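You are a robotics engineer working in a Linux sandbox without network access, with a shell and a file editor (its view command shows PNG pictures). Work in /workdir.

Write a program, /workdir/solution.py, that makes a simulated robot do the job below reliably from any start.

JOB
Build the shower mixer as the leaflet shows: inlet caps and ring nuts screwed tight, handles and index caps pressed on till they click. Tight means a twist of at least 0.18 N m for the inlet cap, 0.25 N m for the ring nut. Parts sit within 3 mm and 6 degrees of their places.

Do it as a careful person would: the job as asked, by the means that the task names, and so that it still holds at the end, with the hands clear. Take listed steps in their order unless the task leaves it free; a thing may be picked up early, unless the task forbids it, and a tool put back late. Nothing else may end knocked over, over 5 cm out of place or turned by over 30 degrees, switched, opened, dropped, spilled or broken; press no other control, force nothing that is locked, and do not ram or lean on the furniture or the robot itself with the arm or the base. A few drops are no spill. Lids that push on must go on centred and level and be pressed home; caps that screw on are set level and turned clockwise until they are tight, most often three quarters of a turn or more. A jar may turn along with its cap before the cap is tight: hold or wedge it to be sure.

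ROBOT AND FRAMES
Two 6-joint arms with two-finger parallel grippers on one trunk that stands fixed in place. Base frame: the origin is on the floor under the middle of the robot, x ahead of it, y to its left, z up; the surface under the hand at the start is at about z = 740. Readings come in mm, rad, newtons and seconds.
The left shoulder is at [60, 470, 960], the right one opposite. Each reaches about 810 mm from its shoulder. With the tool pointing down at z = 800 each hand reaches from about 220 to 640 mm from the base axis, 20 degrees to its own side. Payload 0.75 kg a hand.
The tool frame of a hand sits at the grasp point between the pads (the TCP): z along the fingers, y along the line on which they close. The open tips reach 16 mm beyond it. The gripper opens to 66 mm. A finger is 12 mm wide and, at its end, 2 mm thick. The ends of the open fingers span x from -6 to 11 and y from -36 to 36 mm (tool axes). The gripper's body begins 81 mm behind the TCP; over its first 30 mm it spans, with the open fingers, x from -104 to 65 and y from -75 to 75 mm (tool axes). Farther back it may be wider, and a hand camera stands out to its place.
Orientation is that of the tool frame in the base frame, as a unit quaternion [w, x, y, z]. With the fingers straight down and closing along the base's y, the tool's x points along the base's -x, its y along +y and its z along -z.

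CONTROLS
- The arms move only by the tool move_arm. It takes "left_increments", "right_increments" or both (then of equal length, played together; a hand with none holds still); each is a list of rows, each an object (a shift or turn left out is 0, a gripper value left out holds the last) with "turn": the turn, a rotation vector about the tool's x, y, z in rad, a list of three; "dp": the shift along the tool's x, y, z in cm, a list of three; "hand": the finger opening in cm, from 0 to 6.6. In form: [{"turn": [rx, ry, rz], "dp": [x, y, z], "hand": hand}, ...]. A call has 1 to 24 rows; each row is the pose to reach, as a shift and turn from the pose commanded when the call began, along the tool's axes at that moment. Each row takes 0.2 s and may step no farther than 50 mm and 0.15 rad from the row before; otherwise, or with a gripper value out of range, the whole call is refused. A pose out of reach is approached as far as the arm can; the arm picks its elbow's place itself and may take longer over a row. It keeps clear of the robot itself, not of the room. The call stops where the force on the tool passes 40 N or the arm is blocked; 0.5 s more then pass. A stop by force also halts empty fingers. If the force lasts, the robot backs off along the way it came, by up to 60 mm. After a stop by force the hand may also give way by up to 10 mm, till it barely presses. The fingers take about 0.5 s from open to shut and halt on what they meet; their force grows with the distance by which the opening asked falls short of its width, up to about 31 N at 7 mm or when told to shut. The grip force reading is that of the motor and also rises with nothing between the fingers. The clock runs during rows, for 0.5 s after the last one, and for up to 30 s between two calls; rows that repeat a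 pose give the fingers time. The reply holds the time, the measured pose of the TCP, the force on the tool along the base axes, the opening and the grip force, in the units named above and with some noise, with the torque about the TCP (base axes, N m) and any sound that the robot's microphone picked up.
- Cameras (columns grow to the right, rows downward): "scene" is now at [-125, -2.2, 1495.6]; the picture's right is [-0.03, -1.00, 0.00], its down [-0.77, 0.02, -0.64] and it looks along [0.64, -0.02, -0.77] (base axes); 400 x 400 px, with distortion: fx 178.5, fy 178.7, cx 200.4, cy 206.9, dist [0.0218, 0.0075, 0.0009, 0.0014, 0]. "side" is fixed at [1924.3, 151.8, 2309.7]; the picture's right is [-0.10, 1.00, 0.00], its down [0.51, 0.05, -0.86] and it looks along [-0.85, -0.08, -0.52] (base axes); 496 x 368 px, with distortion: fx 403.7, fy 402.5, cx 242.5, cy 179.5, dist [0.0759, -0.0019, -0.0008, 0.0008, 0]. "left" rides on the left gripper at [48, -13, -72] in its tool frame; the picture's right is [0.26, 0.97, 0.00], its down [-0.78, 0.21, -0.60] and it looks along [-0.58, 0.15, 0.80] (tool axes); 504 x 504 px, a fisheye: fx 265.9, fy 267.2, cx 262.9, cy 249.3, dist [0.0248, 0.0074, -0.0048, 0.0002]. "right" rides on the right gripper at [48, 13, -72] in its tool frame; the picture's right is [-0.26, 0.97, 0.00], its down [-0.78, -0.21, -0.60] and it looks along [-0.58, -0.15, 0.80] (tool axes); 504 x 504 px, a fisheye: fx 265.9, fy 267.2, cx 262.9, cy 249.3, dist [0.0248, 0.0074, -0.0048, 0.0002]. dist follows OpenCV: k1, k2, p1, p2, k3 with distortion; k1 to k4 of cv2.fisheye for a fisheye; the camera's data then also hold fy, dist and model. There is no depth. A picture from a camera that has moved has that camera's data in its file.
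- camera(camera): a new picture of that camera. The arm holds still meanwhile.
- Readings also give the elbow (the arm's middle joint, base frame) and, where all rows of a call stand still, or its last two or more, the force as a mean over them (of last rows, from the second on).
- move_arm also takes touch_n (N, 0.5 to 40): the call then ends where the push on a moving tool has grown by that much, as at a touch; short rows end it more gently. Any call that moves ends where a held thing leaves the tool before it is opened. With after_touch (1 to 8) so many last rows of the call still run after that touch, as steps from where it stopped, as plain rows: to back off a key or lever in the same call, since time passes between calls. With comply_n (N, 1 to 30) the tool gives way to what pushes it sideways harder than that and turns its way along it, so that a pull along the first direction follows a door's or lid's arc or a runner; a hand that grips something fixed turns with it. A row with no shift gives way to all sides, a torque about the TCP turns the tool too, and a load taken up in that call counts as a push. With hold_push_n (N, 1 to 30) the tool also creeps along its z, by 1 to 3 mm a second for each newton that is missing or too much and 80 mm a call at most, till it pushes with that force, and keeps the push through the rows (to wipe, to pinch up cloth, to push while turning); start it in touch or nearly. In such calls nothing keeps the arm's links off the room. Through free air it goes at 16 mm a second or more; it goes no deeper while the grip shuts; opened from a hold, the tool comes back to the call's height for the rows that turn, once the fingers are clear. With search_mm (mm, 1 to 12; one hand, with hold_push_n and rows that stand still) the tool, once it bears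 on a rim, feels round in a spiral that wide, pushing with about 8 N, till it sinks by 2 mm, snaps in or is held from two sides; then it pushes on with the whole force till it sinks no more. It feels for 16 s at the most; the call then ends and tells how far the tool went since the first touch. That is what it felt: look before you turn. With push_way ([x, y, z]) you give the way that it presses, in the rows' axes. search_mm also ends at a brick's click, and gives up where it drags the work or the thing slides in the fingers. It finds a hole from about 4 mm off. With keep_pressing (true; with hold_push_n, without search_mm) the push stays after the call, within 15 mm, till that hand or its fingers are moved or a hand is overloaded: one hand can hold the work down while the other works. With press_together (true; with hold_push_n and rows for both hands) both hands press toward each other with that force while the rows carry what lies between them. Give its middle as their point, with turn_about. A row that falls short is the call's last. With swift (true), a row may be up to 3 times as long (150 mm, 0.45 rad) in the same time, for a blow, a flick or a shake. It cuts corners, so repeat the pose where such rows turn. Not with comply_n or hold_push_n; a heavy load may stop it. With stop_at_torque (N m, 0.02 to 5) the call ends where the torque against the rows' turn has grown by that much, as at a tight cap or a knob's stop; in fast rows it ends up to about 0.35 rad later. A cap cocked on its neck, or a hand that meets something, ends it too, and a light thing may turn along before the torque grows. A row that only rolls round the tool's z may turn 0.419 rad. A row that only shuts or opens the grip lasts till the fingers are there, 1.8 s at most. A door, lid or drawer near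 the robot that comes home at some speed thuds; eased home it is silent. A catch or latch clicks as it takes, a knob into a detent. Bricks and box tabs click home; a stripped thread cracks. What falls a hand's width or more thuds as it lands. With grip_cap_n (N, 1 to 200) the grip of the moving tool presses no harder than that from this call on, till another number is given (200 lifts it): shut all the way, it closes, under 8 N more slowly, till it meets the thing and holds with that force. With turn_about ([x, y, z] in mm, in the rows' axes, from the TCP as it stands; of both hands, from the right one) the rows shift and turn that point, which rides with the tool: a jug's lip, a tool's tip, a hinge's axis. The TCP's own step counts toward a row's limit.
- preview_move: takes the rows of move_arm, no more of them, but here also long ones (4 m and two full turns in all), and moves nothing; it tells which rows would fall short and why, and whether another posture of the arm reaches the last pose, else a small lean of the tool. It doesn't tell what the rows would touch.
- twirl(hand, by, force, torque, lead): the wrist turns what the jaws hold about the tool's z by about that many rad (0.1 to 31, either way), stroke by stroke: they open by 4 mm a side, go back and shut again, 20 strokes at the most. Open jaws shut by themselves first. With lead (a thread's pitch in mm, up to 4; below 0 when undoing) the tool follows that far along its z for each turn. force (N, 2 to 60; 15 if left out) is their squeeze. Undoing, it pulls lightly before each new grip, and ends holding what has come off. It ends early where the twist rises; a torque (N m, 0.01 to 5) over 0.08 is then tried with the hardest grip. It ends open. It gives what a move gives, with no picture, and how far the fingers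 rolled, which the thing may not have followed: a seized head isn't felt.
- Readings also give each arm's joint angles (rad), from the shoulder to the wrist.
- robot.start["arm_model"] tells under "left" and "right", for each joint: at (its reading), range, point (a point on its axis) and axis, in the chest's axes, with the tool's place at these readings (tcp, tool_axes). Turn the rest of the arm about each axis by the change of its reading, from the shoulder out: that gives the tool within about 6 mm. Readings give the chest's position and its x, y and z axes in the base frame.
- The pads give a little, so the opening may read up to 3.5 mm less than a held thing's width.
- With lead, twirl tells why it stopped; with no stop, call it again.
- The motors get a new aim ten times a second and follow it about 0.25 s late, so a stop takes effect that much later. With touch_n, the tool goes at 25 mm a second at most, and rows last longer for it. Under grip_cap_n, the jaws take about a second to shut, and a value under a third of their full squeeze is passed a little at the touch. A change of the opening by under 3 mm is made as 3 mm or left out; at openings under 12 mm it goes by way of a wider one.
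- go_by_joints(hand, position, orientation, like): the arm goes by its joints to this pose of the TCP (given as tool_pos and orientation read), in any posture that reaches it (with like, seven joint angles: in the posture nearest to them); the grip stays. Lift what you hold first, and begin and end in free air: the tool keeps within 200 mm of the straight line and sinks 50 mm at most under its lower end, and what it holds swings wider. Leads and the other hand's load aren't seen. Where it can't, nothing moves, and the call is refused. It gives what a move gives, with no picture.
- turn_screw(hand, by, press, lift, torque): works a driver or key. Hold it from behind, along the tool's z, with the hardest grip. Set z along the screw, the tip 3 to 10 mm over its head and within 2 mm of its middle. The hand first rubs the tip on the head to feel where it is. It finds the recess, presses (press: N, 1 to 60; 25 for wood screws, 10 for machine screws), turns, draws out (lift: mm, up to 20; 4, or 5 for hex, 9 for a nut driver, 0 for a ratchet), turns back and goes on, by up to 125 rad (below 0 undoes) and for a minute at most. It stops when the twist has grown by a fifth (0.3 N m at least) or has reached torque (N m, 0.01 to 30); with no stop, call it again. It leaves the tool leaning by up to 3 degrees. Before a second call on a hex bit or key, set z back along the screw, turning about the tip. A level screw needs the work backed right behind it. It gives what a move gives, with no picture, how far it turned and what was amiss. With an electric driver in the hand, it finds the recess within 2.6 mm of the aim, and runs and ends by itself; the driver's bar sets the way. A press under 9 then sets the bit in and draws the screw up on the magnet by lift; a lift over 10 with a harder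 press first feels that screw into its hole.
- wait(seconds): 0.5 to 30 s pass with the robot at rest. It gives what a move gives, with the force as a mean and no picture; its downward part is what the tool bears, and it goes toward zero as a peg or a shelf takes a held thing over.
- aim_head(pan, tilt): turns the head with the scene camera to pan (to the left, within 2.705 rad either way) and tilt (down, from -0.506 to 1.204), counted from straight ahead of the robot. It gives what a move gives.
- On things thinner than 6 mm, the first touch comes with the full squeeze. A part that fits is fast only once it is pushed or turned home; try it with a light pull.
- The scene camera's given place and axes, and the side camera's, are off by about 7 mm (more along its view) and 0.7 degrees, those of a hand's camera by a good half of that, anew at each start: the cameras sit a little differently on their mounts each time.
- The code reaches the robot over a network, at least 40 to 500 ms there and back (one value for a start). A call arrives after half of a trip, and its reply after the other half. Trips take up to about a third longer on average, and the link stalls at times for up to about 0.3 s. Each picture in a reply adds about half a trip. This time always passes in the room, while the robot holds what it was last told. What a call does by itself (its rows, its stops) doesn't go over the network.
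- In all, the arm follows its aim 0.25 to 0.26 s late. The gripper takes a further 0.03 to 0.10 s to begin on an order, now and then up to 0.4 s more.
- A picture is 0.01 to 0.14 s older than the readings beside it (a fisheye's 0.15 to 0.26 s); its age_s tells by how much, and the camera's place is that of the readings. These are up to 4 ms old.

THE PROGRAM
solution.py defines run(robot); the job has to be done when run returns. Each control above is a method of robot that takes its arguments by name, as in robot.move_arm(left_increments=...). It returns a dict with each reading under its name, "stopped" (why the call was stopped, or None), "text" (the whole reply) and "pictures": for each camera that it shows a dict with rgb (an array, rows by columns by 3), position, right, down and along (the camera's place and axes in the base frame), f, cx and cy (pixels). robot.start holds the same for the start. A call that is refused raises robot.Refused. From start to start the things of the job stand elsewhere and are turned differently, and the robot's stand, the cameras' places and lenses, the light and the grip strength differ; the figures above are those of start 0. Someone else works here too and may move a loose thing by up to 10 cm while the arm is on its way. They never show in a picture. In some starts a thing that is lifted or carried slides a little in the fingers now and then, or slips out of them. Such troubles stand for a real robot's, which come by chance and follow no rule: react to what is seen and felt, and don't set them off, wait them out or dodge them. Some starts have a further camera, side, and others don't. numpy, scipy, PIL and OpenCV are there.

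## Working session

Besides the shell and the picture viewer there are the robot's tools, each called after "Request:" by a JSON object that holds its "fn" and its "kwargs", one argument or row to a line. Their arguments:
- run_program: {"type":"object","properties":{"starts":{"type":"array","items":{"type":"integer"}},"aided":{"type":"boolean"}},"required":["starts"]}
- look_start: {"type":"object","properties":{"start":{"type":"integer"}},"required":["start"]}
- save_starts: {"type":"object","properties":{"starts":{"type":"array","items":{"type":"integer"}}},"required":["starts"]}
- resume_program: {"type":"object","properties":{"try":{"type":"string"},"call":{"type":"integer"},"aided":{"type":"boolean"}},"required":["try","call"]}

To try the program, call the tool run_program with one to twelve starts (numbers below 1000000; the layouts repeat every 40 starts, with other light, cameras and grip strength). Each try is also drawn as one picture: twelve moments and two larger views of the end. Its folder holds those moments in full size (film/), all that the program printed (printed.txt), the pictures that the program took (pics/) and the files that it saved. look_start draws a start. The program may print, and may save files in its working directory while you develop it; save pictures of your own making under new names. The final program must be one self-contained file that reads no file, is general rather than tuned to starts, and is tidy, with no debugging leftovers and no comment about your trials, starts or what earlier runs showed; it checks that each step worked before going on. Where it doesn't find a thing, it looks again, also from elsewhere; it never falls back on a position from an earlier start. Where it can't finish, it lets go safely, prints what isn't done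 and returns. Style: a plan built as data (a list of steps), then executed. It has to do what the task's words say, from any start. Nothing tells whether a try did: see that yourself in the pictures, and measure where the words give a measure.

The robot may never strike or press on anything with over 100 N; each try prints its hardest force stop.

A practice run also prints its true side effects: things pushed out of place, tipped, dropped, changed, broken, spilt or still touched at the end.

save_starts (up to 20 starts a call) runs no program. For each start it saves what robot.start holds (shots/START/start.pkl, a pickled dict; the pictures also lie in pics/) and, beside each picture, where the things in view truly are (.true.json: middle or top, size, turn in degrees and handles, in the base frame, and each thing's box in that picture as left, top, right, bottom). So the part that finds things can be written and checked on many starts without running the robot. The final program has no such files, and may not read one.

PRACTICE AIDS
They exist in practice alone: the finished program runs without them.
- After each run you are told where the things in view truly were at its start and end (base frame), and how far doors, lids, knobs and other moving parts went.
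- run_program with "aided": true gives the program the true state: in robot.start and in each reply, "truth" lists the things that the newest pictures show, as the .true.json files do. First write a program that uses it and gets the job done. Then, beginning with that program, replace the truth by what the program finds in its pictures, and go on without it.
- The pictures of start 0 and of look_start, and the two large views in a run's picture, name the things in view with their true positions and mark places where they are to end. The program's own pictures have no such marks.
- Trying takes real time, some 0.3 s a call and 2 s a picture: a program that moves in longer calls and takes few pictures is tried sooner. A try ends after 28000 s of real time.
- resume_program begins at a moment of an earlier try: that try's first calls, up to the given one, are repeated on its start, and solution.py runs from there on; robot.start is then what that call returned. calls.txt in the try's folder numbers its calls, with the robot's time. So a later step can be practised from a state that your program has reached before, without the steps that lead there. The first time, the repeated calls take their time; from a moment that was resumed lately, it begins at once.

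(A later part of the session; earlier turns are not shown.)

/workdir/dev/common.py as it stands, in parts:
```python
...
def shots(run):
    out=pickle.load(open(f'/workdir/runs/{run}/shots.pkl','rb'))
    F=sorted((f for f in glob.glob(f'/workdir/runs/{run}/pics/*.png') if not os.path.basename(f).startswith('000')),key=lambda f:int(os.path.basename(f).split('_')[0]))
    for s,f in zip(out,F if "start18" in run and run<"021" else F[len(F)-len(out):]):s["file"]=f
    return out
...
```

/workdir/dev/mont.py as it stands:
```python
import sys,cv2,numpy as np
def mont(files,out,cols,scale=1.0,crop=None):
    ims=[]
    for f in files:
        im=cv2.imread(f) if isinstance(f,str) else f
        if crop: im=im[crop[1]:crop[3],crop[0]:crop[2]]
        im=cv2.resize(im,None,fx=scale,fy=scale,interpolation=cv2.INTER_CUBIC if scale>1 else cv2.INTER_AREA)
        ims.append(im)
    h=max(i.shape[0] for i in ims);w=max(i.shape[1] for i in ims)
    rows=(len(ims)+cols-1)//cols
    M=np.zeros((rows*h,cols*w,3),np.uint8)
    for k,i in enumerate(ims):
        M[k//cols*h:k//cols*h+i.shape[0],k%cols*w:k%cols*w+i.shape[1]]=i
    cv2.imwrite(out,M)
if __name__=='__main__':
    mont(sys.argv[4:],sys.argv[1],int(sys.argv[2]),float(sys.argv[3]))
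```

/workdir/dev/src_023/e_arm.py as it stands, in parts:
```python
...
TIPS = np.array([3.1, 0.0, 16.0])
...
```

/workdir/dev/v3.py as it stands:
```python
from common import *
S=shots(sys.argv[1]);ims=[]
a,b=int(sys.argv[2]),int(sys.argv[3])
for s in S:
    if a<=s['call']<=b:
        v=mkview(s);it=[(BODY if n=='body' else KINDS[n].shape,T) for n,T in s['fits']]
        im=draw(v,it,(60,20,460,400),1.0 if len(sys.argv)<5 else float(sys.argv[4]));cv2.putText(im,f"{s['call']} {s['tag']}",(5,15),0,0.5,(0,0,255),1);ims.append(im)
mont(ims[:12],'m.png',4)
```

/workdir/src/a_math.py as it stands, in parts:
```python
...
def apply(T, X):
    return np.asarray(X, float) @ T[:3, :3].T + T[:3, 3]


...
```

```bash
cd /workdir && cat src/f_search.py src/d_models.py; cat dev/r50.py dev/t_pl.py dev/harness.py
```

```text
# ---------------------------------------------------------------- finding things

def lookup(view, maps, uv, layers):
    """The maps' values at pixel places, each from its own layer, and which of them are in plain view."""
    h, w = view.blind.shape
    u, v = np.clip(uv[..., 0] + 0.5, 0, w - 1).astype(int), np.clip(uv[..., 1] + 0.5, 0, h - 1).astype(int)
    seen = view.clear(uv)
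    return maps[v, u, layers] * seen, seen


def brass_pattern(view, T):
    """Points of the body that should look like brass from this camera (+1), and points that should not."""
    eye = apply(inv(T), view.pose[:3, 3])
    grid = square_grid(np.arange(-100, 101, 8.0), np.arange(-96, 97, 8.0)) + EZ * 25
    depth, stuff = BODY.cast(eye, unit(grid - eye))
    brass = stuff == BRASS
    points = np.where(brass[:, None], eye + unit(grid - eye) * depth[:, None], grid)
    return points, np.where(brass, 1, -0.7) / brass.sum()


def match_brass(view, T, span, step, turns, lifts=(0,)):
    """The poses near T, best first, at which the body would cover the brass in the picture."""
    shifts = square_grid(*[np.arange(-span, span + 1, step)] * 2)
    found = []
    for turn in turns:
        for lift in lifts:
            guess = T @ flat_pose(0, 0, lift, turn)
            X, weight = brass_pattern(view, guess)
            uv = view.project(apply(inv(view.pose), apply(guess, X) + shifts[:, None]))
            score = lookup(view, view.tints, uv, BRASS)[0] @ weight
            found.append((score.max(), moved(guess, shifts[score.argmax()])))
    return sorted(found, key=lambda pair: -pair[0])


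def labels_agree(view, T):
    """Positive where the body's red and blue labels show in their places, negative where they are swapped."""
    spots = square_grid(np.linspace(38, 58, 6), np.linspace(-38, -30, 3)) + EZ * 6.2
    total = 0.0
    for flip in (1, -1):
        for way, stuff in ((-1, RED), (1, BLUE)):
            uv = view.project(apply(T, spots * [way * flip, flip, 1]))
            total += flip * lookup(view, view.tints, uv, stuff)[0].mean()
    return total


def search_body(view):
    """A fit of the bare body anywhere on the table in this picture, or None."""
    xs, ys = np.arange(200, 760, 6.0), np.arange(-500, 500, 6.0)
    grid = square_grid(xs, ys) + EZ * (TABLE + 30)
    brass = lookup(view, view.tints, view.project(apply(inv(view.pose), grid)), BRASS)[0].reshape(len(xs), len(ys))
    mass = cv2.GaussianBlur(brass, (0, 0), 6).ravel()
    for _ in range(3):
        at = grid[mass.argmax()]
        if mass.max() < 0.2:
            break
        mass[norm(grid - at) < 110] = 0
        rough = match_brass(view, flat_pose(*at[:2], TABLE), 30, 6, np.arange(0, math.pi, 0.17))
        fits = []
        for _, T in rough[:2]:
            T = match_brass(view, T, 12, 3, (-0.08, 0, 0.08), (-14, 0, 14))[0][1]
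            fits.append(view.fit(BODY, inv(view.pose) @ T, loose(15, 0.07), (5, 4, 3, 3, 2, 2, 1.2, 0.8, 0.8)))
            turned_round = fits[-1].pose @ flat_pose(0, 0, 0, math.pi)
            fits.append(view.fit(BODY, turned_round, loose(15, 0.07), (2, 1.2, 0.8, 0.8)))
        fit = max(fits, key=lambda f: f.support + 0.2 * labels_agree(view, f.pose))
        if fit.support > 0.4 and fit.count > 200:
            return fit
    return None


def pattern(view, shape, T, most):
    """What a shape at a pose should look like: edge points with their directions and weights, and
    pairs of points across its edges with the stuff that should show at each."""
    eye = apply(inv(T), view.pose[:3, 3])
    X, out, weight, _, _ = shape.contour(eye)
    some = np.unique(np.linspace(0, len(X) - 1, most).astype(int))
    X, out, weight = X[some], out[some], weight[some]
    to_camera = inv(view.pose) @ T
    n = view.project(apply(to_camera, X + 0.1 * out)) - view.project(apply(to_camera, X))
    layer = np.rint(np.arctan2(n[:, 1], n[:, 0]) * 8 / math.pi).astype(int) % 8
    pairs = np.stack([np.vstack([X - 2 * out, X + 2 * out]), np.vstack([X + 2 * out, X - 2 * out])])
    return X, layer, weight, pairs, np.array([shape.cast(eye, unit(P - eye))[1] for P in pairs])


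def scan(view, shape, T, shifts, most=90):
    """How well a shape matches the picture at these shifts from a pose."""
    X, layer, weight, pairs, stuff = pattern(view, shape, T, most)
    to_camera = inv(view.pose)
    shifts = (shifts @ to_camera[:3, :3].T)[:, None].astype(np.float32)

    def at(points):
        return view.project(apply(to_camera @ T, points).astype(np.float32) + shifts)

    value, seen = lookup(view, view.edges, at(X), layer)
    score = value @ weight / np.maximum(seen @ weight, 0.6 * weight.sum())
    coloured, grey = np.isin(stuff[0], (BRASS, RED, BLUE)) & (stuff[0] != stuff[1]), stuff[0] == GREY
    if coloured.sum() > most / 10:
        uv, colour = at(pairs[0, coloured]), stuff[0, coloured]
        inside, seen = lookup(view, view.tints, uv, colour)
        inside = np.maximum(inside, lookup(view, view.tints, uv, GLARE)[0] * (colour == BRASS))
        outside, also = lookup(view, view.tints, at(pairs[1, coloured]), colour)
        both = seen & also
        score = (score + ((inside - outside) * both).sum(1) / np.maximum(both.sum(1), 0.6 * len(colour))) / 2
    elif grey.any():
        score = score * lookup(view, view.tints, at(pairs[0, grey]), GREY)[0].mean(1)
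    return score


Sighting = namedtuple("Sighting", "score name pose")
TILE = square_grid(*[np.arange(-29, 30, 2.0)] * 2)


def sweep(view, shape, poses):
    """Where a shape matches best on the tiles round these poses, as (score, pose), best first."""
    found = []
    for T in poses:
        shifts = TILE[np.argsort(-scan(view, shape, T, TILE, 24))[:60]]
        score = scan(view, shape, T, shifts)
        while score.max() > 0.3:
            best = shifts[score.argmax()]
            found.append((score.max(), moved(T, best)))
            score[norm(shifts - best) < 12] = 0
    return sorted(found, key=lambda pair: -pair[0])


def refits(view, shape, T, offsets, turn):
    """Fits of a shape that may have been shifted by these offsets and turned by up to an angle."""
    tiles = [moved(T, shift) @ flat_pose(0, 0, 0, yaw)
             for shift in square_grid(offsets, offsets) for yaw in np.arange(-turn, turn + 0.01, 0.04)]
    return [view.fit(shape, inv(view.pose) @ guess, loose([4, 4, 2], [0.004, 0.004, 0.04]), (5, 4, 3, 2, 1.2, 0.8, 0.8))
            for _, guess in sweep(view, shape, tiles)[:6]]


def follow_body(view, shape, T):
    """A fit of the body, as far as it is built, at or near the pose where it was last seen."""
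    prior = loose([4, 4, 1], [0.004, 0.004, 0.04])
    fit = view.fit(shape, inv(view.pose) @ T, prior, (8, 6, 4, 3, 2, 1.2, 0.8, 0.8))
    return fit if fit.support > 0.3 else best_fit([fit] + refits(view, shape, T, [0.0], 0.2))


def pin_down(view, name, T, span=3):
    """The best match of a part within a small span of a pose, scored by how far it passes chance."""
    shifts = square_grid(*[np.arange(-span, span + 1.0)] * 2)
    found = []
    for turn in np.arange(-3, 4) * 0.015 if name == PLATE else [0.0]:
        guess = T @ flat_pose(0, 0, 0, turn)
        score = scan(view, KINDS[name].shape, guess, shifts)
        found.append(Sighting(score.max() - KINDS[name].chance, name, moved(guess, shifts[score.argmax()])))
    return max(found, key=lambda s: s.score)


def plates_by_holes(view, poses, most):
    """Poses of the plate, each from one of its holes that shows on the tiles round these poses."""
    for _, T in sweep(view, PLATE_HOLE, poses)[:most]:
        ways = [T @ flat_pose(0, 0, 0, yaw) @ flat_pose(TOWER_X, 0, 0) for yaw in np.arange(0, 6.28, 0.04)]
        yield max(ways, key=lambda P: scan(view, KINDS[PLATE].shape, P, np.zeros((1, 3)))[0])


def spot_fallen_plate(view, tiles):
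    """Sightings of a plate that may lean on other things or lie on top of them."""
    def faces_camera(T):
        return unit(view.pose[:3, 3] - T[:3, 3]) @ T[:3, 2] > 0.55

    lies = [pose(rot(tilt * direction(way)), EZ * 29 * math.sin(tilt))
            for tilt in (0.25, 0.5, 0.7) for way in np.arange(8) * math.pi / 4] + [np.eye(4), pose(None, EZ * 28)]
    fits = [view.fit(KINDS[PLATE].shape, inv(view.pose) @ T, loose(8, 0.1), (4, 3, 3, 2, 1.5, 1, 1))
            for T in plates_by_holes(view, filter(faces_camera, (T @ lie for T in tiles for lie in lies)), 30)]
    return [Sighting(fit.support - 0.47, PLATE, view.pose @ fit.pose)
            for fit in fits if fit.count > 130 and faces_camera(view.pose @ fit.pose)]


def spot_parts(view, names, fallen):
    """The parts of these kinds that stand in a picture, each place explained by its best match only."""
    centres = square_grid(np.arange(230, 720, 60.0), np.arange(-630, 631, 60.0)) + EZ * (TRAY - 1)
    seen = apply(inv(view.pose), centres)
    tiles = [pose(None, c) for c in centres[(norm(seen) < 2 * (view.pose[2, 3] - TABLE)) & (unit(seen)[:, 2] > 0.5)]]
    found = []
    for name in names:
        if name != PLATE:
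            found += [pin_down(view, name, T) for _, T in sweep(view, KINDS[name].shape, tiles)[:8]]
        elif fallen:
            found += spot_fallen_plate(view, tiles)
        else:
            found += [pin_down(view, name, T) for T in plates_by_holes(view, tiles, 6)]
    kept = []
    for s in apart([s for s in found if s.score > 0]):
        eye = view.pose[:3, 3]
        rays = unit(apply(s.pose, square_grid([-4, 4], [-4, 4]) + EZ * 15) - eye)
        covered = any(KINDS[k.name].shape.cast(apply(inv(k.pose), eye), rays @ k.pose[:3, :3])[1].max() >= 0
                      for k in kept)
        if s.name != STRAINER or not covered:
            kept.append(s)
    return kept


def footprint(sighting):
    """Discs that cover a part as seen from above, as rows of x, y and radius."""
    along = (-47, 0, 47) if sighting.name == PLATE else (0,)
    return np.array([(*apply(sighting.pose, (x, 0, 0))[:2], KINDS[sighting.name].radius) for x in along])


def apart(sightings):
    """The sightings, best first, without those that stand where a better one does."""
    kept = []
    for s in sorted(sightings, key=lambda s: -s.score):
        a = footprint(s)[:, None]
        if not any((norm(a[..., :2] - b[:, :2]) < a[..., 2] + b[:, 2] - 2).any() for b in map(footprint, kept)):
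            kept.append(s)
    return kept


def fit_held(view, mount, name, held):
    """The pose in the hand of a part that was last known at held, and may have slid or swung since."""
    kind = KINDS[name]
    lever = np.eye(6)
    lever[0, 4], lever[1, 3] = kind.hold, -kind.hold
    prior = lever.T @ loose(1.5, [0.03, 0.03, 0.03 if name == PLATE else 0.001]) @ lever
    tool, pivot = view.pose @ inv(mount), pose(None, apply(held, (0, 0, kind.hold + 3)))
    shifts = square_grid(np.arange(-6, 6.1, 0.75), np.arange(-6, 10.1, 0.75))[:, [0, 2, 1]]
    found = []
    for pitch in np.arange(-6, 7) * 0.06:
        guess = pivot @ pose(rot(EY * pitch)) @ inv(pivot) @ held
        score = scan(view, kind.shape, tool @ guess, shifts @ tool[:3, :3].T)
        found.append((score.max(), moved(guess, shifts[score.argmax()])))
    guesses = [guess for _, guess in sorted(found, key=lambda pair: -pair[0])[:3]]
    stayed = view.fit(kind.shape, inv(mount) @ held, prior, (4, 3, 2, 1.5, 1, 1))
    slid = best_fit(view.fit(kind.shape, inv(mount) @ guess, prior, (2, 1.5, 1, 1)) for guess in guesses)
    return slid if slid.support > max(0.42, 1.25 * stayed.support) else stayed


def colour_gain(view, T, without, name, at):
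    """How much better the colours in a picture agree with a shape once a part stands on it at a place."""
    kind, eye = KINDS[name], apply(inv(T), view.pose[:3, 3])
    span = np.linspace(-1.6, 1.6, 40) * kind.radius
    rays = unit(square_grid(span, span) + at + EZ * kind.height / 2 - eye)
    uv = view.project(apply(inv(view.pose) @ T, eye + 100 * rays))
    before, after = (np.where(np.isin(stuff, (BRASS, RED, BLUE)), stuff, GREY)
                     for _, stuff in (shape.cast(eye, rays) for shape in (without, without.joined(kind.shape, at))))
    differ = (before != after) & view.clear(uv)
    gain = lookup(view, view.tints, uv, after)[0] - lookup(view, view.tints, uv, before)[0]
    return float(gain[differ].sum() / max(differ.sum(), 10))


# ---------------------------------------------------------------- the things of the job

TABLE, TRAY = 740.0, 744.0
TOWER_X, TOWER_TOP, NECK_Y, NECK_TOP = 42.0, 58.0, 47.0, 40.15


def body_shape():
    """Origin under the middle of the base plate, x from the red tower to the blue one."""
    s = Shape()
    s.block((-87.5, -63.6, 0), (87.5, 63.6, 6.2), GREY, 0, 0.6, 0.6, 0)
    s.block((-66, -21.9, 3), (66, 21.9, 34.05), BRASS, 3, 0.7, 0, 0)
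    s.block((-14.1, -60.7, 3), (14.1, 60.7, 29.8), BRASS, 3, 0.7, 0, 0)
    s.blocks.append((66, -8, 10, 82, 8, 26, BRASS))
    for way, stuff, bore in ((-1, RED, 12.9), (1, BLUE, 10.95)):
        s.patch(*sorted((way * 35.4, way * 61.25)), -40, -28.1, 6.2, stuff, 1.0)
        at = (way * TOWER_X, 0)
        s.rod(at, 24.35, 31, 37.15, BRASS, 0.4, top=0.7, sides=0, foot=0.5)
        s.rod(at, 16.3, 37.15, TOWER_TOP, BRASS, 0.8, top=0.01, foot=0, seam=0.5)
        s.hole(at, bore, TOWER_TOP, 0.5, BRASS, 1.0)
        at = (0, way * NECK_Y)
        s.rod(at, 10.1, 29.8, NECK_TOP, BRASS, 0.8, top=0.01, foot=0, seam=0.3)
        s.hole(at, 7.0, NECK_TOP, 0.5, BRASS, 1.0)
        s.blocks.append((-10, min(way * 60, way * 77), 6, 10, max(way * 60, way * 77), 26, BRASS))
    return s


def turned(*rods, hole=None):
    """A round part, origin under its foot: rods as (radius, top, stuff, options) from the foot up."""
    s, z = Shape(), 0.0
    for radius, top, stuff, options in rods:
        s.rod((0, 0), radius, z, top, stuff, **options)
        z = top
    if hole:
        s.hole((0, 0), hole, z, 0.2, rods[-1][2], 1.0)
    return s


def cartridge_shape(radius, spindle, metal, colour):
    return turned((radius, 20, metal, dict(top=0.6)), (radius, 28.1, colour, dict(top=0, foot=0)),
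                  (radius, 28.2, metal, dict(top=0.6, foot=0)), (6.95, 42.8, colour, dict(fillet=0.3, top=0.2)),
                  (spindle, 60.3, BRASS, dict(fillet=0.3, top=0.3, foot=0.7)))


def handle_shape(colour):
    return turned((20, 18.6, CHROME, dict(top=0, sides=0.3, foot=0.3)), (20, 25.4, colour, dict(fillet=1, top=0.1)),
                  (8, 30.3, CHROME, dict(fillet=0.5, top=0.3, sides=0.3, foot=0.1)))


def plate_shape():
    s = Shape()
    s.block((-76, -29, 0), (76, 29, 10), CHROME, 0, 1.0, 1.0, 0.2)
    for way in (-1, 1):
        s.hole((way * TOWER_X, 0), 23.2, 10, 0, CHROME, 1.0)
        s.windows.append((way * TOWER_X, 0, 23.2))
    return s


def hole_shape():
    s = Shape()
    s.hole((0, 0), 23.2, 10, 0, CHROME, 1.0)
    return s


BODY, PLATE_HOLE = body_shape(), hole_shape()
MESH = turned((6.5, 22, GREY, dict(fillet=0.2, top=1)))
CAP = turned((13.8, 20.2, BRASS, dict(fillet=0.4, top=0.4)))
NUT = turned((19.2, 15.8, BRASS, dict(fillet=0.4, top=0.4)), hole=7.5)
SLEEVE = turned((25, 16, CHROME, dict(fillet=0.4, top=1, sides=0.3, foot=0.3)),
                (22.5, 36, CHROME, dict(fillet=0.4, top=1, sides=0.3, foot=0, seam=0.6)), hole=20.2)
STRAINER, PLATE = "mesh strainer", "cover plate"

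# The fingers hold a part where it is width wide, with their tips at the height hold above its foot.
# chance is the match that its shape also finds where something else stands.
Kind = namedtuple("Kind", "shape radius height width hold chance side")
KINDS = {
    STRAINER: Kind(MESH, 6.5, 22, 13, 14.5, 0.68, "left"),
    "inlet cap": Kind(CAP, 14, 20.2, 27.6, 7, 0.6, "left"),
    "red cartridge": Kind(cartridge_shape(12.5, 4.8, BRASS, RED), 12.5, 60.3, 14, 34.5, 0.48, "left"),
    "blue cartridge": Kind(cartridge_shape(10.6, 3.8, GREY, BLUE), 10.6, 60.3, 14, 34.5, 0.43, "left"),
    "ring nut": Kind(NUT, 19.5, 15.8, 38.4, 5.5, 0.48, "left"),
    "chrome sleeve": Kind(SLEEVE, 25, 36, 45, 22, 0.55, "right"),
    PLATE: Kind(plate_shape(), 29, 10, 58, 3, 0.55, "right"),
    "red handle": Kind(handle_shape(RED), 20, 30.3, 40, 10, 0.5, "right"),
    "blue handle": Kind(handle_shape(BLUE), 20, 30.3, 40, 10, 0.5, "right"),
    "red index cap": Kind(turned((12, 10.6, RED, dict(fillet=1, top=0.2))), 12, 10.6, 24, 3.5, 0.55, "right"),
    "blue index cap": Kind(turned((12, 10.6, BLUE, dict(fillet=1, top=0.2))), 12, 10.6, 24, 3.5, 0.55, "right"),
}

# How a part goes on: the heights of its foot where it meets the rim, where it comes to rest and where
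# it is home; the radius of the fit; the tilt with which it is set on and how far it then slides toward
# its low side (pegs) or away from it (sockets); the twist that makes it tight.
Join = namedtuple("Join", "rim rest home radius tilt slide twist", defaults=[0.0])
JOINS = {
    STRAINER: Join(NECK_TOP, 28, 28, 6.5, 0.14, 2.5),
    "inlet cap": Join(NECK_TOP, 37, 33, 10, 0.12, -2.5, 0.18),
    "red cartridge": Join(TOWER_TOP, 30, 30, 12.5, 0.11, 2.5),
    "blue cartridge": Join(TOWER_TOP, 30, 30, 10.6, 0.11, 2.5),
    "ring nut": Join(TOWER_TOP, 51, 47, 16.5, 0.07, -1.5, 0.25),
    "chrome sleeve": Join(63, 36.5, 36.5, 20, 0.09, -2.5),
    PLATE: Join(72.5, 52.5, 52.5, 23, 0.08, -2.5),
    "red handle": Join(90.3, 74.5, 73.5, 4.5, 0.2, -2),
    "blue handle": Join(90.3, 74.5, 73.5, 4.5, 0.2, -2),
    "red index cap": Join(103.8, 100, 99, 8, 0.12, -2),
    "blue index cap": Join(103.8, 100, 99, 8, 0.12, -2),
}

# A finger, in tool axes with y counted outward from its tip: three straight edges that show
# against the table, each with its outward direction, and the corners of its three convex pieces.
FINGER_EDGES = [((6.4, 0, 16), (-0.2, 0, 16), (0, -1, 1)),
                ((-2.3, 0.2, 14), (-24.9, 6.43, -48), (-1, -1, 0)),
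                ((8.5, 3.3, 13.7), (17.34, 22.0, -30), (1, 1, 0.5))]
FINGER_PIECES = [[(7.8, 0, 16), (-1.6, 0, 16), (8, 2.35, 16), (19, 5.7, -38.8), (19, 25.8, -38.8), (-27, 7.2, -54)],
                 [(x, y, z) for x, z in ((19, -38.8), (24.7, -44), (27.3, -48.7), (27, -53), (24.4, -56.5), (18, -60))
                  for y in (7.3, 27.2)] + [(-25, 7.6, -57)],
                 [(x, y, z) for x in (18.5, -20) for y in (8, 27.2) for z in (-58, -80)]]


def finger_shape(gap, eye):
    s = Shape()
    for way in (-1, 1):
        for edge in FINGER_EDGES:
            a, b, out = np.array(edge) * [1, way, 1]
            a, b = a + EY * way * gap / 2, b + EY * way * gap / 2
            s.line(a, b, unit(eye - a), unit(out), 0, DARK, 1, 1, 3, 1.5)
    return s


def finger_mask(view, mount, gap):
    """The pixels of a hand's picture that its own fingers and palm cover."""
    mask = np.zeros(view.blind.shape, np.uint8)
    steps = np.linspace(0, 1, 9)[:, None]
    for way in (-1, 1):
        for piece in FINGER_PIECES:
            corners = apply(inv(mount), (np.array(piece) + EY * gap / 2) * [1, way, 1])
            for face in ConvexHull(corners).simplices:
                rim = np.vstack([corners[face[k - 1]] * (1 - steps) + corners[face[k]] * steps for k in range(3)])
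                cv2.fillPoly(mask, [np.rint(view.project(rim)).astype(np.int32)], 1)
    mask[int(view.c[1] + 0.55 * view.f[1]):] = 1
    return cv2.dilate(mask, cv2.getStructuringElement(cv2.MORPH_ELLIPSE, (5, 5)))


def finger_clearance(T, gap, sightings):
    """How near the fingers, opened to a gap at a pose, come to any of these parts."""
    tip, root = np.array(FINGER_PIECES[0]).reshape(2, 3, 3)
    points = np.vstack([np.linspace(a, b, 12) for a in tip for b in root] + FINGER_PIECES[1:]) + EY * gap / 2
    points = apply(T, np.vstack([points, points * [1, -1, 1]]))
    nearest = 50.0
    for s in sightings:
        low = points[points[:, 2] < s.pose[2, 3] + KINDS[s.name].height + 6]
        for *centre, radius in footprint(s):
            nearest = (norm(low[:, :2] - centre) - radius).min(initial=nearest)
    return nearest
RESUME_FILES = ['/workdir/runs/024_start50/ck_11.pkl']; STOP_AFTER = 13
from common import *
run,a,b=sys.argv[1],int(sys.argv[2]),int(sys.argv[3])
P=pickle.load(open(f'../runs/{run}/plays.pkl','rb'))
for p in P:
    if a<=p['call']<=b: print(p['call'],apply(p['tool'],TIPS).round(1),'z',p['tool'][:3,2].round(3),'F',p['F'].round(1),'aim-q',((p['aim']-p['q'])*1000).round(0),p['gap'])
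for s in shots(run):
    if a-3<=s['call']<=b+6:
        print(s['call'],[(t['name'],t['centre'],t['foot_top_z'],t['tilt']) for t in s['truth'] if t['name'] in ('mixer body','inlet cap','mesh strainer') and t['centre'][0]<400])


import pickle, time, os
np.set_printoptions(suppress=True, linewidth=250, precision=1)
LOGF = open('log.txt', 'w'); SHOTS = []; TAG = ['']; PLAYS = []; REC = []; RESUME = {}; KNOWN = {}
def log(*a):
    print(REC[0].n if REC else 0, *[round(float(x), 2) if isinstance(x, (float, np.floating)) else x for x in a], file=LOGF, flush=True)
class Rec:
    def __init__(s, robot): s.r = robot; s.start = robot.start; s.Refused = robot.Refused; s.n = 0; s.truth = {}; s.note(robot.start)
    def note(s, r):
        s.last = r; s.clock = r['clock'] if 'clock' in r else s.clock
        seen = {}
        for t in r.get('truth') or []: seen.setdefault(t['name'], []).append(t)
        s.truth.update(seen)
        for name, ts in seen.items():
            if name not in KINDS and name != 'mixer body' and 'tray' not in name: continue
            for t in ts:
                old = KNOWN.setdefault(name, [])
                if not any(norm(np.array(t['centre']) - c) < 5 for c in old):
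                    if len(old) >= (2 if name in ('mesh strainer', 'inlet cap', 'ring nut', 'chrome sleeve') else 1) and (t['foot_top_z'][0] < 750 or name not in KINDS): log('MOVED', name, t['centre'], t['foot_top_z'], 'tilt', t['tilt'], 'from', old[0])
                    if t['foot_top_z'][0] < 750 or name not in KINDS: old.append(np.array(t['centre']))
    def __getattr__(s, name):
        f = getattr(s.r, name)
        def g(**kw):
            s.n += 1; r = f(**kw); s.note(r)
            if name != 'camera':
                extra = [l for l in r['text'].split('\n') if not l.startswith(('clock', 'left', 'right', 'chest', 'head', 'stops so far'))]
                if extra or r['stopped']: log('   CALL', name, {k: v for k, v in kw.items() if k in ('stop_at_torque',)}, '|', ' / '.join(extra)[:200])
            return r
        return g
_look = Arm.look
def _rec_look(self):
    v = _look(self)
    pic = {k: x for k, x in self.robot.last['pictures'][self.side].items() if k != 'rgb'}
    SHOTS.append(dict(pic=pic, truth=self.robot.last.get('truth'), pose=v.pose, gap=v.gap, white=v.white, mount=self.mount, side=self.side, tag=TAG[0], call=self.robot.n, q=v.q, fits=[], built=list(BUILT), body=JOB[0].body.get(self.side)))
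    return v
Arm.look = _rec_look
BUILT = []; JOB = []
def show(name, shape, fit): SHOTS[-1]['fits'].append((name, fit.pose))
_send = Arm.send
def _rec_send(self, rows, aim, **o):
    r = _send(self, rows, aim, **o)
    PLAYS.append(dict(side=self.side, aim=aim.copy(), q=self.q.copy(), F=self.force.copy(), M=self.moment.copy(), J=self.chain.forward(self.q)[1], tool=self.tool, tag=TAG[0], call=self.robot.n, stopped=self.stopped, gap=self.gap, o=o, clock=self.robot.clock, trail=self.trail.copy()))
    return r
Arm.send = _rec_send
def true_pose(t): return flat_pose(t['centre'][0], t['centre'][1], t['foot_top_z'][0], math.radians(t['yaw']))
def truth_of(name): return [(t['centre'], t['yaw']) for t in REC[0].truth.get(name, [])]
def relation(step):
    T = REC[0].truth
    if not step.at or 'mixer body' not in T or step.part not in T: return ''
    B = true_pose(T['mixer body'][0]); p = apply(B, (*step.at, 0))
    t = min(T[step.part], key=lambda t: norm(t['centre'][:2] - p[:2]))
    return f"TRUE off {apply(inv(B), t['centre'])[:2] - step.at} z {np.array(t['foot_top_z']) - 740} tilt {t['tilt']} yaw {t['yaw']} body {B[:2, 3]} {math.degrees(yaw_of(B)):.0f}"
def peek(arm, step):
    if REC[0].truth: arm.look(); log('      peek', relation(step))
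def dev_begin(job, left):
    robot = REC[0]; JOB.append(job)
    if RESUME:
        D = RESUME
        robot.n = D['n']; robot.truth = D['truth']
        for side, a in D['arms'].items():
            arm = job.arms[side]; arm.__dict__.update({k: v for k, v in a.items() if k != 'chain'}); arm.chain.__dict__.update(a['chain'])
        if abs(D['clock'] - robot.clock) > 1:
            for arm in job.arms.values(): arm.take(robot.last); arm.aim = arm.q.copy(); arm.adrift = True
        job.body = D['body']; job.surveyed = D['surveyed']; job.landmarks = D['landmarks']; job.parts = {k: [Sighting(*s) for s in v] for k, v in D['parts'].items()}
        left = PLAN[D['done']:]; job.built = PLAN[1:D['done']]; BUILT[:] = [(s.part, s.at) for s in job.built]
    TAG[0] = left[0].part
    return job, left
def dev_step(job, step, left):
    robot = REC[0]; robot.wait(seconds=0.5); done = len(PLAN) - len(left); BUILT[:] = [(s.part, s.at) for s in job.built]
    D = dict(start={k: v for k, v in robot.start.items() if k != 'truth'}, n=robot.n, truth=robot.truth, clock=robot.clock, done=done, body=job.body, surveyed=job.surveyed, landmarks=job.landmarks, parts={k: [tuple(s) for s in v] for k, v in job.parts.items()},
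             arms={k: {**{a: b for a, b in v.__dict__.items() if a != 'robot'}, 'chain': v.chain.__dict__} for k, v in job.arms.items()})
    pickle.dump(D, open(f'ck_{done}.pkl', 'wb'))
    log('DONE', done, step.part, 't=%.0f' % robot.clock, relation(step))
    TAG[0] = left[0].part if left else 'end'
    if done >= STOP_AFTER: left.clear()
RESUME_FILES = []; STOP_AFTER = 99
_run = run
def run(robot):
    REC.append(Rec(robot))
    if robot.start['clock'] > 0.5:
        RESUME.update(min((pickle.load(open(f, 'rb')) for f in RESUME_FILES), key=lambda D: abs(D['clock'] - robot.start['clock']))); REC[0].start = RESUME['start']
    try: _run(REC[0])
    except Exception:
        import traceback; log(traceback.format_exc()); print(traceback.format_exc()[-400:])
    pickle.dump(PLAYS, open('plays.pkl', 'wb')); pickle.dump(SHOTS, open('shots.pkl', 'wb'))
```

```bash
cd /workdir && cat runs/025_start50/log.txt | cut -c1-220 | head -120
```

```text
851       sees
853       sees red index cap 0.38 [ 466. -178.] red index cap 0.10 [ 450. -204.]
856       sees
858       sees red index cap 0.43 [ 467. -178.] red handle 0.25 [ 460. -228.] blue index cap 0.20 [ 430. -369.] blue handle 0.19 [ 458. -309.]
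860       sees
862       sees
864       sees red index cap 0.08 [ 468. -180.]
866       sees blue index cap 0.42 [ 431. -369.] blue handle 0.18 [ 458. -310.] cover plate 0.09 [ 426. -226.]
868       sees red handle 0.06 [ 461. -232.]
870       sees
870 TROUBLE no cover plate is to be seen TRUE off [  78.3 -271.2] z [ 4. 46.] tilt 35 yaw -90.0 body [293.  20.] 12
875       sees red index cap 0.43 [ 466. -178.] blue index cap 0.36 [ 430. -369.] cover plate 0.34 [ 424. -226.] blue handle 0.17 [ 457. -309.]
877       sees cover plate 0.43 [ 426. -226.] blue index cap 0.43 [ 430. -369.] blue handle 0.29 [ 460. -311.]
877    part fit 0.9 [ 425.9 -226.2  761.2]
879    part fit 0.82 [0.1 0.6 0.2] lean 0.3 swing -0.59
881       settle 2 [ 0.6 -0.7  0.7] [ 2.6 -0.1 -4.9]
882 TROUBLE the fingers do not get down beside the cover plate TRUE off [  78.3 -271.2] z [ 4. 46.] tilt 35 yaw -90.0 body [293.  20.] 12
887       sees cover plate 0.43 [ 426. -226.] blue index cap 0.43 [ 430. -369.] blue handle 0.28 [ 460. -311.]
887    part fit 0.9 [ 425.8 -226.1  761.2]
889    part fit 0.82 [0.2 0.3 0.3] lean 0.31 swing -0.58
891       settle 2 [ 0.6 -0.5  0.4] [-7.2 -1.   3.4]
892 TROUBLE the fingers do not get down beside the cover plate TRUE off [  78.3 -271.2] z [ 4. 46.] tilt 35 yaw -90.0 body [293.  20.] 12
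897       sees cover plate 0.43 [ 426. -226.] blue index cap 0.43 [ 430. -369.] blue handle 0.29 [ 459. -311.]
897    part fit 0.9 [ 425.7 -226.2  761. ]
899    part fit 0.8 [0.3 0.5 0.4] lean 0.3 swing -0.58
901       settle 2 [ 0.6 -0.9  0.6] [-8.9  5.5 -7.8]
902 TROUBLE the fingers do not get down beside the cover plate TRUE off [  78.3 -271.2] z [ 4. 46.] tilt 35 yaw -90.0 body [293.  20.] 12
907       sees cover plate 0.44 [ 426. -226.] blue index cap 0.43 [ 430. -369.] blue handle 0.28 [ 460. -311.]
907    part fit 0.91 [ 425.7 -226.3  761. ]
909    part fit 0.8 [0.2 0.4 0.3] lean 0.3 swing -0.59
915       settle 6 [ 1.1  3.7 -3.7] [23.8 -2.9  3.4]
922       settle 6 [-0.3  0.2 -0.5] [-0.7 -0.  -6.5]
923    gap 36.5
925       held fit 0.67 0.47 [ 0.1 -0.7  0.4  0.1  0.2 -0.1] 36.5
927 MOVED cover plate [313.0, -226.0, 747.0] [740.0, 754.0] tilt 2 from [ 426. -229.  765.]
927       lower -1 [-5.6 -7.7  2.4] [-6.6 -4.8  7.7]
928       lower -7 [-4.9 -7.2  0.1] [-3.6 -4.4 16.6]
933       sees blue index cap 0.43 [ 431. -370.] red index cap 0.38 [ 468. -179.] cover plate 0.31 [ 308. -226.] red handle 0.29 [ 460. -229.] blue handle 0.24 [ 461. -311.]
933    part fit 0.77 [ 308.1 -225.7  740.1]
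935    part fit 0.65 [-0.2  0.1  0.2] lean 0.0 swing 0.78
937       settle 2 [-0.2  1.5  0.3] [ 0.2  2.2 -1.7]
948       settle 10 [-1.2 -0.9 -1.9] [ 2.7 -4.2  1.4]
949    gap 57.1
951       held fit 0.65 0.63 [-0.2  0.   0.4  0.5  0.3 -0.2] 57.1
953       held fit 0.57 0.55 [ 0.3 -0.1 -0.3 -0.6  0.1 -0.1] 57.1
955       held fit 0.67 0.66 [-0.2  0.   0.1  0.5  0.   0. ] 57.1
955       body fit 0.47 423 [ 0.1 -0.4  0.3 -0.1]
957       held fit 0.67 0.65 [-0.2  0.   0.2  0.5  0.1  0. ] 57.1
957       body fit 0.48 434 [ 0.5 -0.1  0.  -0.2]
968       settle 9 [-0.2 -0.5  2.1] [-0.1 -0.2  0.4]
969    mate [-1.4 -0.7 -7.6] [ -6.9 -14.4   5.9] q34 [  3.6 113.8] swing -0.93
970    mate [ -1.4  -1.6 -12.3] [ -6.2 -12.7   3.7]
971       lower -14 [ -0.7  -0.7 -14. ] [ 3.2  9.  -0.5]
972       lower -20 [ -0.4  -1.7 -20.5] [ 1.5  6.2 15.8]
977       body fit 0.51 649 [-0.1 -0.1 -0.4  0.6]
977    height 50.81 0.76 268 [0.46, 0.4, 0.39, 0.41, 0.42, 0.17, 0.17, 0.13] TRUE off [-1.4 -1.7] z [52. 62.] tilt 0 yaw -168.0 body [293.  20.] 12
978 DONE 12 cover plate t=1782 TRUE off [-1.4 -1.7] z [52. 62.] tilt 0 yaw -168.0 body [293.  20.] 12
980       sees blue handle 0.47 [ 457. -310.] red handle 0.46 [ 457. -229.] red index cap 0.43 [ 466. -178.]
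980    part fit 0.82 [ 457.2 -229.2  743.8]
982    part fit 0.8 [-0.3 -0.   0.4] lean 0.28 swing -0.0
985       settle 3 [-1.4 -1.4 -1.1] [-6.   9.8 -0.1]
994       settle 8 [ 0.1 -0.4 -1. ] [-1.5 -1.2  9.7]
995    gap 38.9
997       held fit 0.81 0.58 [-0.2 -0.4 -0.4 -0.2 -0.   0. ] 38.9
999       held fit 0.83 0.81 [ 0.2 -0.2 -0.1 -0.3 -0.3 -0. ] 38.9
1001       held fit 0.81 0.81 [-0.1  0.   0.1  0.1  0.1  0. ] 38.9
1001       body fit 0.46 621 [-0.4  0.4 -0.1  0.4]
1003       held fit 0.82 0.82 [-0.2 -0.   0.1 -0.   0.1  0. ] 38.9
1003       body fit 0.46 583 [ 0.2  0.4  0.2 -0.1]
1005       settle 0 [-0.7  0.  -0.6] [-2.7  4.7 -3. ]
1006    mate [ 0.7  1.4 -3.6] [-2.9 -7.1  2.9] q34 [ 1.9 44.3] swing 0.0
1007    mate [ 0.1  0.6 -8. ] [-3.4 -8.   1.7]
1008       lower -14 [  1.2   1.  -15. ] [-2.3 -2.5  4.7]
1013       body fit 0.48 681 [ 0.1  0.1 -0.  -0.6]
1013    height 75.42 1.03 187 [0.77, 0.77, 0.76, 0.76, 0.29, 0.29, 0.1] TRUE off [ 0.  -0.3] z [ 74. 105.] tilt 0 yaw -52.0 body [293.  20.] 12
1017       settle 2 [ 0.  -0.7 -0.8] [-2.8 -2.  -6.9]
1018       press 8 [1.2 4.2 1.7] [-0.1  0.  14.2] False
1019    CALL move_arm {} | heard: snap
1019       press 12 [0.7 3.3 0.9] [ 3.4  8.8 19.9] True
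1020       press 16 [0.6 3.2 1. ] [ 2.8  7.7 22.4] True
1021       press 20 [0.5 3.1 1. ] [ 1.6  7.5 26.4] True
1024       body fit 0.47 704 [-0.  -0.1  0.3  0.2]
1024    height 73.9 1.0 187 [0.74, 0.73, 0.72, 0.71, 0.32, 0.12, 0.12] TRUE off [ 0.  -0.3] z [ 73. 104.] tilt 0 yaw -52.0 body [293.  20.] 12
1025 DONE 13 red handle t=1854 TRUE off [ 0.  -0.3] z [ 73. 104.] tilt 0 yaw -52.0 body [293.  20.] 12
```

```bash
cd /workdir/dev && python3 - <<'E'
from common import *
P=pickle.load(open('../runs/025_start50/plays.pkl','rb'))
np.set_printoptions(suppress=True, linewidth=250, precision=2)
for p in P:
    if 878<=p['call']<=884 or 908<=p['call']<=924: print(p['call'],apply(p['tool'],TIPS).round(1),'z',p['tool'][:3,2].round(2),'y',p['tool'][:3,1].round(2),'F',p['F'].round(1),'aim-q',((p['aim']-p['q'])*1000).round(0),p['gap'])
for s in shots('025_start50'):
    if s['call'] in (877,879,909):
        print(s['call'], [(n, (s['pose']@T).round(2)[:3]) for n,T in s['fits']])
        print([(t['name'],t['centre'],t['foot_top_z'],t['tilt'],t['yaw']) for t in s['truth'] if t['name'] in ('cover plate','red handle')])
E
python3 v3.py 025_start50 877 880
```

```text
878 [ 419.4 -225.8  796.6] z [ 0.29 -0.01 -0.96] y [-0.01  1.   -0.01] F [1.9 2.2 3.5] aim-q [ -3.  41.  15. -36. -57.  38.] 53.1
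880 [ 421.9 -226.4  784. ] z [ 0.3  -0.01 -0.96] y [-0.    1.   -0.01] F [1.8 1.5 3.7] aim-q [ -3.  42.  14. -38. -63.  36.] 53.1
881 [ 422.8 -224.8  783.4] z [ 0.3  -0.   -0.95] y [-0.01  1.   -0.01] F [1.1 1.4 4.4] aim-q [ -2.  41.  11. -45. -55.  46.] 53.1
882 [ 419.7 -227.6  778.4] z [ 0.29 -0.01 -0.96] y [-0.01  1.   -0.01] F [2.1 2.4 4.2] aim-q [ -1.  46.   8. -41. -53.  48.] 53.1
883 [ 413.2 -231.7  782.1] z [ 0.26 -0.02 -0.97] y [-0.01  1.   -0.03] F [-2.2 -1.3 -6.9] aim-q [ -1.   5.   1. -34. -55.  36.] 53.1
884 [ 414.  -230.4  783.9] z [ 0.26 -0.02 -0.96] y [-0.01  1.   -0.02] F [ 0.2 -0.3 -5.9] aim-q [ -3.   8.   3. -32. -54.  32.] 66.1
908 [ 415.3 -230.6  786.6] z [ 0.27 -0.02 -0.96] y [-0.01  1.   -0.02] F [3.4 3.1 5.2] aim-q [ -1.  45.  10. -35. -56.  34.] 53.1
910 [ 421.3 -225.7  783.9] z [ 0.3   0.   -0.95] y [-0.01  1.   -0.  ] F [2.3 2.5 4.2] aim-q [ -2.  46.   9. -46. -60.  46.] 53.1
911 [ 417.4 -234.3  780.9] z [ 0.28 -0.04 -0.96] y [-0.    1.   -0.04] F [-3.1 -4.7  3.2] aim-q [ -2.  46.  -2. -35. -48.  40.] 53.1
912 [ 416.  -230.2  780. ] z [ 0.27 -0.02 -0.96] y [-0.01  1.   -0.03] F [-4.  -2.1  1.7] aim-q [ -3.  42.  -7. -30. -50.  35.] 53.1
913 [ 423.  -224.   788.7] z [ 0.3   0.   -0.95] y [-0.01  1.   -0.  ] F [-2.  -1.8 -5.4] aim-q [ -2.   8.  -1. -32. -63.  33.] 53.1
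914 [ 426.7 -221.5  790.5] z [ 0.32  0.01 -0.95] y [-0.01  1.    0.01] F [-1.7 -1.3  0.7] aim-q [ -2.  34.  -1. -36. -50.  33.] 53.1
915 [ 422.2 -229.5  787.7] z [ 0.29 -0.02 -0.96] y [-0.    1.   -0.03] F [-4.  -3.6  2.3] aim-q [ -2.  45.   1. -32. -48.  35.] 53.1
916 [ 416.4 -231.   768.5] z [ 0.27 -0.02 -0.96] y [-0.    1.   -0.02] F [0.3 2.  4.1] aim-q [ -4.  44.  10. -39. -64.  38.] 53.1
917 [ 421.1 -225.5  764.9] z [ 0.3   0.01 -0.96] y [-0.02  1.    0.  ] F [1.  1.1 4.3] aim-q [ -3.  47.   6. -51. -61.  57.] 53.1
918 [ 424.5 -224.9  765.7] z [ 0.31  0.01 -0.95] y [-0.01  1.    0.01] F [2.8 2.5 3.6] aim-q [ -3.  47.   5. -45. -50.  49.] 53.1
919 [ 417.4 -228.7  762.7] z [ 0.28 -0.   -0.96] y [-0.01  1.   -0.01] F [0.  0.2 1.5] aim-q [ -2.  45.   4. -43. -43.  46.] 53.1
920 [ 415.6 -231.1  761.5] z [ 0.27 -0.01 -0.96] y [-0.01  1.   -0.02] F [-3.8 -3.3  2. ] aim-q [ -1.  43.   4. -41. -52.  42.] 53.1
921 [ 419.5 -228.9  762.8] z [ 0.29 -0.01 -0.96] y [-0.01  1.   -0.01] F [-4.9 -5.3  3.7] aim-q [ -1.  43.  -7. -42. -54.  42.] 53.1
922 [ 423.6 -226.1  765.5] z [ 0.3   0.   -0.95] y [-0.01  1.   -0.  ] F [-7.9 -6.4  3.7] aim-q [ -1.  43.  -7. -43. -58.  50.] 53.1
923 [ 424.6 -224.7  765.7] z [ 0.3   0.01 -0.95] y [-0.01  1.    0.  ] F [-2.6 -1.7  3.1] aim-q [ -1.  42.  -5. -43. -54.  50.] 36.5
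924 [ 421.4 -227.4  876.5] z [ 0.28 -0.01 -0.96] y [-0.01  1.   -0.01] F [-1.9 -1.  -7.7] aim-q [ -1. -11.  20. -20. -60.  24.] 36.5
877 [('cover plate', array([[  -0.01,   -0.82,   -0.57,  425.89],
       [   1.  ,   -0.01,    0.  , -226.16],
       [  -0.01,   -0.57,    0.82,  761.17]]))]
[('cover plate', [426.0, -229.0, 765.0], [744.0, 786.0], 35, -90.0), ('red handle', [462.0, -232.0, 759.0], [744.0, 775.0], 0, -90.0)]
879 [('cover plate', array([[  -0.01,   -0.82,   -0.57,  425.98],
       [   1.  ,   -0.01,   -0.  , -225.56],
       [  -0.  ,   -0.57,    0.82,  761.4 ]]))]
[('cover plate', [426.0, -229.0, 765.0], [744.0, 786.0], 35, -90.0), ('red handle', [462.0, -232.0, 759.0], [744.0, 775.0], 0, -90.0)]
909 [('cover plate', array([[   0.01,    0.82,   -0.57,  425.86],
       [  -1.  ,    0.01,   -0.  , -225.81],
       [   0.  ,    0.57,    0.82,  761.29]]))]
[('cover plate', [426.0, -229.0, 765.0], [744.0, 786.0], 35, -90.0), ('red handle', [462.0, -232.0, 759.0], [744.0, 775.0], 0, -90.0)]
```

View /workdir/dev/m.png

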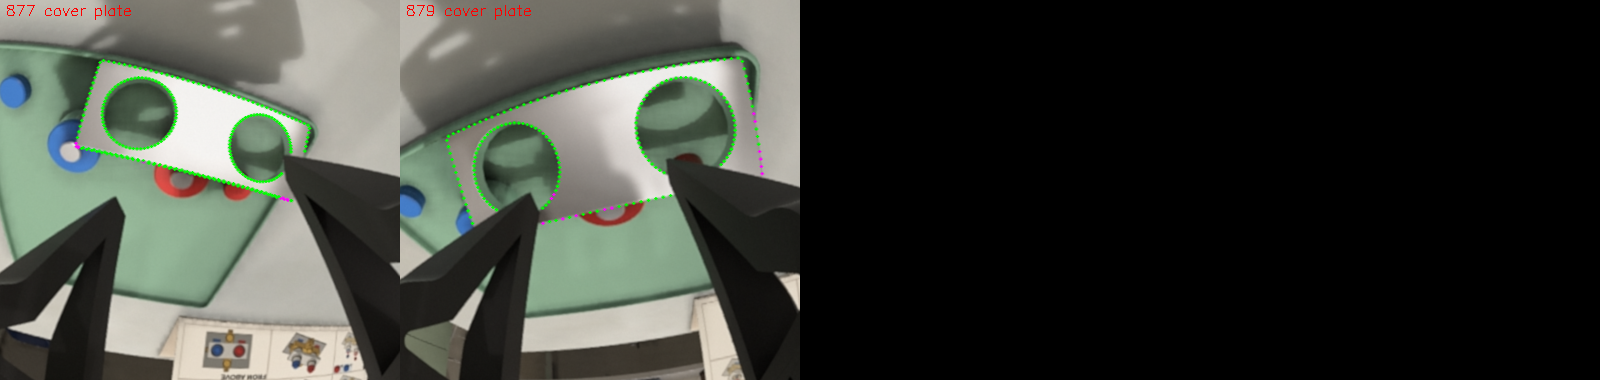

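```bash
cd /workdir/dev && sed -n '858,872p' ../runs/025_start50/calls.txt | cut -c1-260; python3 - <<'E'
from common import *
P=pickle.load(open('../runs/025_start50/plays.pkl','rb'))
np.set_printoptions(suppress=True, linewidth=250, precision=2)
for p in P[:30]:
    print(p['call'],p['side'],apply(p['tool'],TIPS).round(1),'q',p['q'].round(2),'aim-q',((p['aim']-p['q'])*1000).round(0),p['stopped'])
E
```

```text
858 1491.2 s camera
859 1494.6 s move_arm
860 1495.7 s go_by_joints
861 1496.8 s go_by_joints
862 1497.8 s go_by_joints
863 1501.6 s move_arm
864 1501.8 s camera
865 1507.6 s move_arm
866 1508.1 s camera
867 1513.9 s move_arm
868 1517.7 s move_arm
869 1518.1 s camera
870 1524.2 s move_arm
871 1524.5 s camera
872 1529.1 s move_arm
850 right [ 602.1 -272.9  816.4] q [ 0.35  0.82  1.06 -0.02  1.09 -0.02] aim-q [ -3. -10.   3.   4.  -5.  -5.] None
852 right [ 607.7 -288.4  816.2] q [ 0.23  0.83  1.06  0.25  1.11 -1.14] aim-q [-4. -9. -1.  8.  2. -8.] None
854 right [ 603.1 -271.5  866.9] q [ 0.36  0.78  0.97 -0.03  1.23  0.07] aim-q [  3. -47. -11.  -3.  -2.   3.] None
855 right [ 596.2 -257.3  818.3] q [ 0.46  0.82  1.07 -0.28  1.1   1.1 ] aim-q [  1.   0. -12.  -5.   2.   4.] None
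857 right [ 524.7 -306.1  893.8] q [ 0.34  0.47  1.41 -0.02  1.15 -0.03] aim-q [ -1. -46.   8.   2.  -5.  -0.] None
859 right [ 628.7 -308.2  882.1] q [ 0.28  0.63  1.24 -0.01  0.87 -0.03] aim-q [  0.  -1. -23.  -2.  -3.   6.] None
861 right [ 565.9 -451.5  891. ] q [ 0.04  0.46  1.46 -0.02  1.02 -0.02] aim-q [ -2. -40.  -0.   1.   4.  -0.] None
863 right [ 533.2 -146.1  888.9] q [ 0.6   0.63  1.17 -0.02  1.05 -0.02] aim-q [  2.  -4. -15.   2.  -1.  -1.] None
865 right [ 357.9 -271.6  896.7] q [ 0.59  0.12  1.94 -0.02  1.07 -0.03] aim-q [  0. -32.  -2.  -2.   6.   4.] None
867 right [347.3 -51.  892.1] q [ 0.97  0.6   1.19 -0.02  1.34 -0.02] aim-q [ -1.  -6. -20.  -2.   9.  -2.] None
869 right [186.5  24.8 837. ] q [ 1.32  0.57  1.45 -0.02  0.96 -0.02] aim-q [  3.  23.  23.  -3. -51.   0.] None
871 right [185.8  21.2 841.6] q [ 1.32  0.57  1.43 -0.02  1.01 -0.02] aim-q [ -1. -19.  13.   3. -48.  -0.] None
872 right [186.1  21.5 842.2] q [ 1.32  0.57  1.43 -0.02  1.01 -0.02] aim-q [ -0. -18.  14.   3. -49.  -0.] None
873 right [186.5  23.1 884.3] q [ 1.32  0.52  1.36 -0.02  1.13 -0.03] aim-q [  1. -24.  21.  -1. -51.   1.] None
874 right [ 522.7 -306.3  909.6] q [ 0.34  0.45  1.39 -0.02  1.2  -0.02] aim-q [ -1.  16.  20.  -0. -51.  -1.] None
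876 right [ 412.7 -233.5  847.4] q [ 0.59  0.31  1.84 -0.01  0.84 -0.02] aim-q [  2.  29.  30.  -0. -67.  -1.] None
878 right [ 419.4 -225.8  796.6] q [ 0.69  0.41  1.93 -0.35  0.6   0.91] aim-q [ -3.  41.  15. -36. -57.  38.] None
880 right [ 421.9 -226.4  784. ] q [ 0.69  0.44  1.93 -0.39  0.56  0.95] aim-q [ -3.  42.  14. -38. -63.  36.] None
881 right [ 422.8 -224.8  783.4] q [ 0.68  0.44  1.94 -0.39  0.55  0.94] aim-q [ -2.  41.  11. -45. -55.  46.] None
882 right [ 419.7 -227.6  778.4] q [ 0.68  0.45  1.94 -0.38  0.54  0.93] aim-q [ -1.  46.   8. -41. -53.  48.] None
883 right [ 413.2 -231.7  782.1] q [ 0.68  0.43  1.94 -0.34  0.59  0.9 ] aim-q [ -1.   5.   1. -34. -55.  36.] None
884 right [ 414.  -230.4  783.9] q [ 0.68  0.43  1.94 -0.35  0.59  0.9 ] aim-q [ -3.   8.   3. -32. -54.  32.] None
885 right [ 414.5 -229.8  883. ] q [ 0.68  0.23  1.85 -0.25  0.87  0.78] aim-q [ -0.  -6.  21. -16. -61.  21.] None
886 right [ 411.8 -236.7  843.7] q [ 0.59  0.32  1.85 -0.02  0.83 -0.02] aim-q [ -2.  35.  20.   3. -63.  -1.] None
888 right [ 419.4 -228.9  794.7] q [ 0.68  0.41  1.93 -0.35  0.6   0.91] aim-q [  1.  41.  18. -38. -67.  43.] None
890 right [ 421.6 -226.   783.9] q [ 0.68  0.44  1.94 -0.37  0.55  0.93] aim-q [  1.  45.  10. -39. -61.  50.] None
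891 right [ 422.7 -225.3  783.8] q [ 0.68  0.44  1.94 -0.38  0.54  0.94] aim-q [  1.  44.  10. -48. -57.  52.] None
892 right [ 417.4 -228.6  775.6] q [ 0.68  0.45  1.95 -0.38  0.54  0.94] aim-q [  0.  48.   5. -45. -49.  47.] None
893 right [ 411.5 -232.4  779.1] q [ 0.68  0.44  1.95 -0.35  0.58  0.91] aim-q [ -1.   9.   5. -33. -53.  37.] None
894 right [ 411.7 -232.   779.9] q [ 0.68  0.44  1.95 -0.35  0.58  0.91] aim-q [ -3.  11.   5. -29. -55.  28.] None
```

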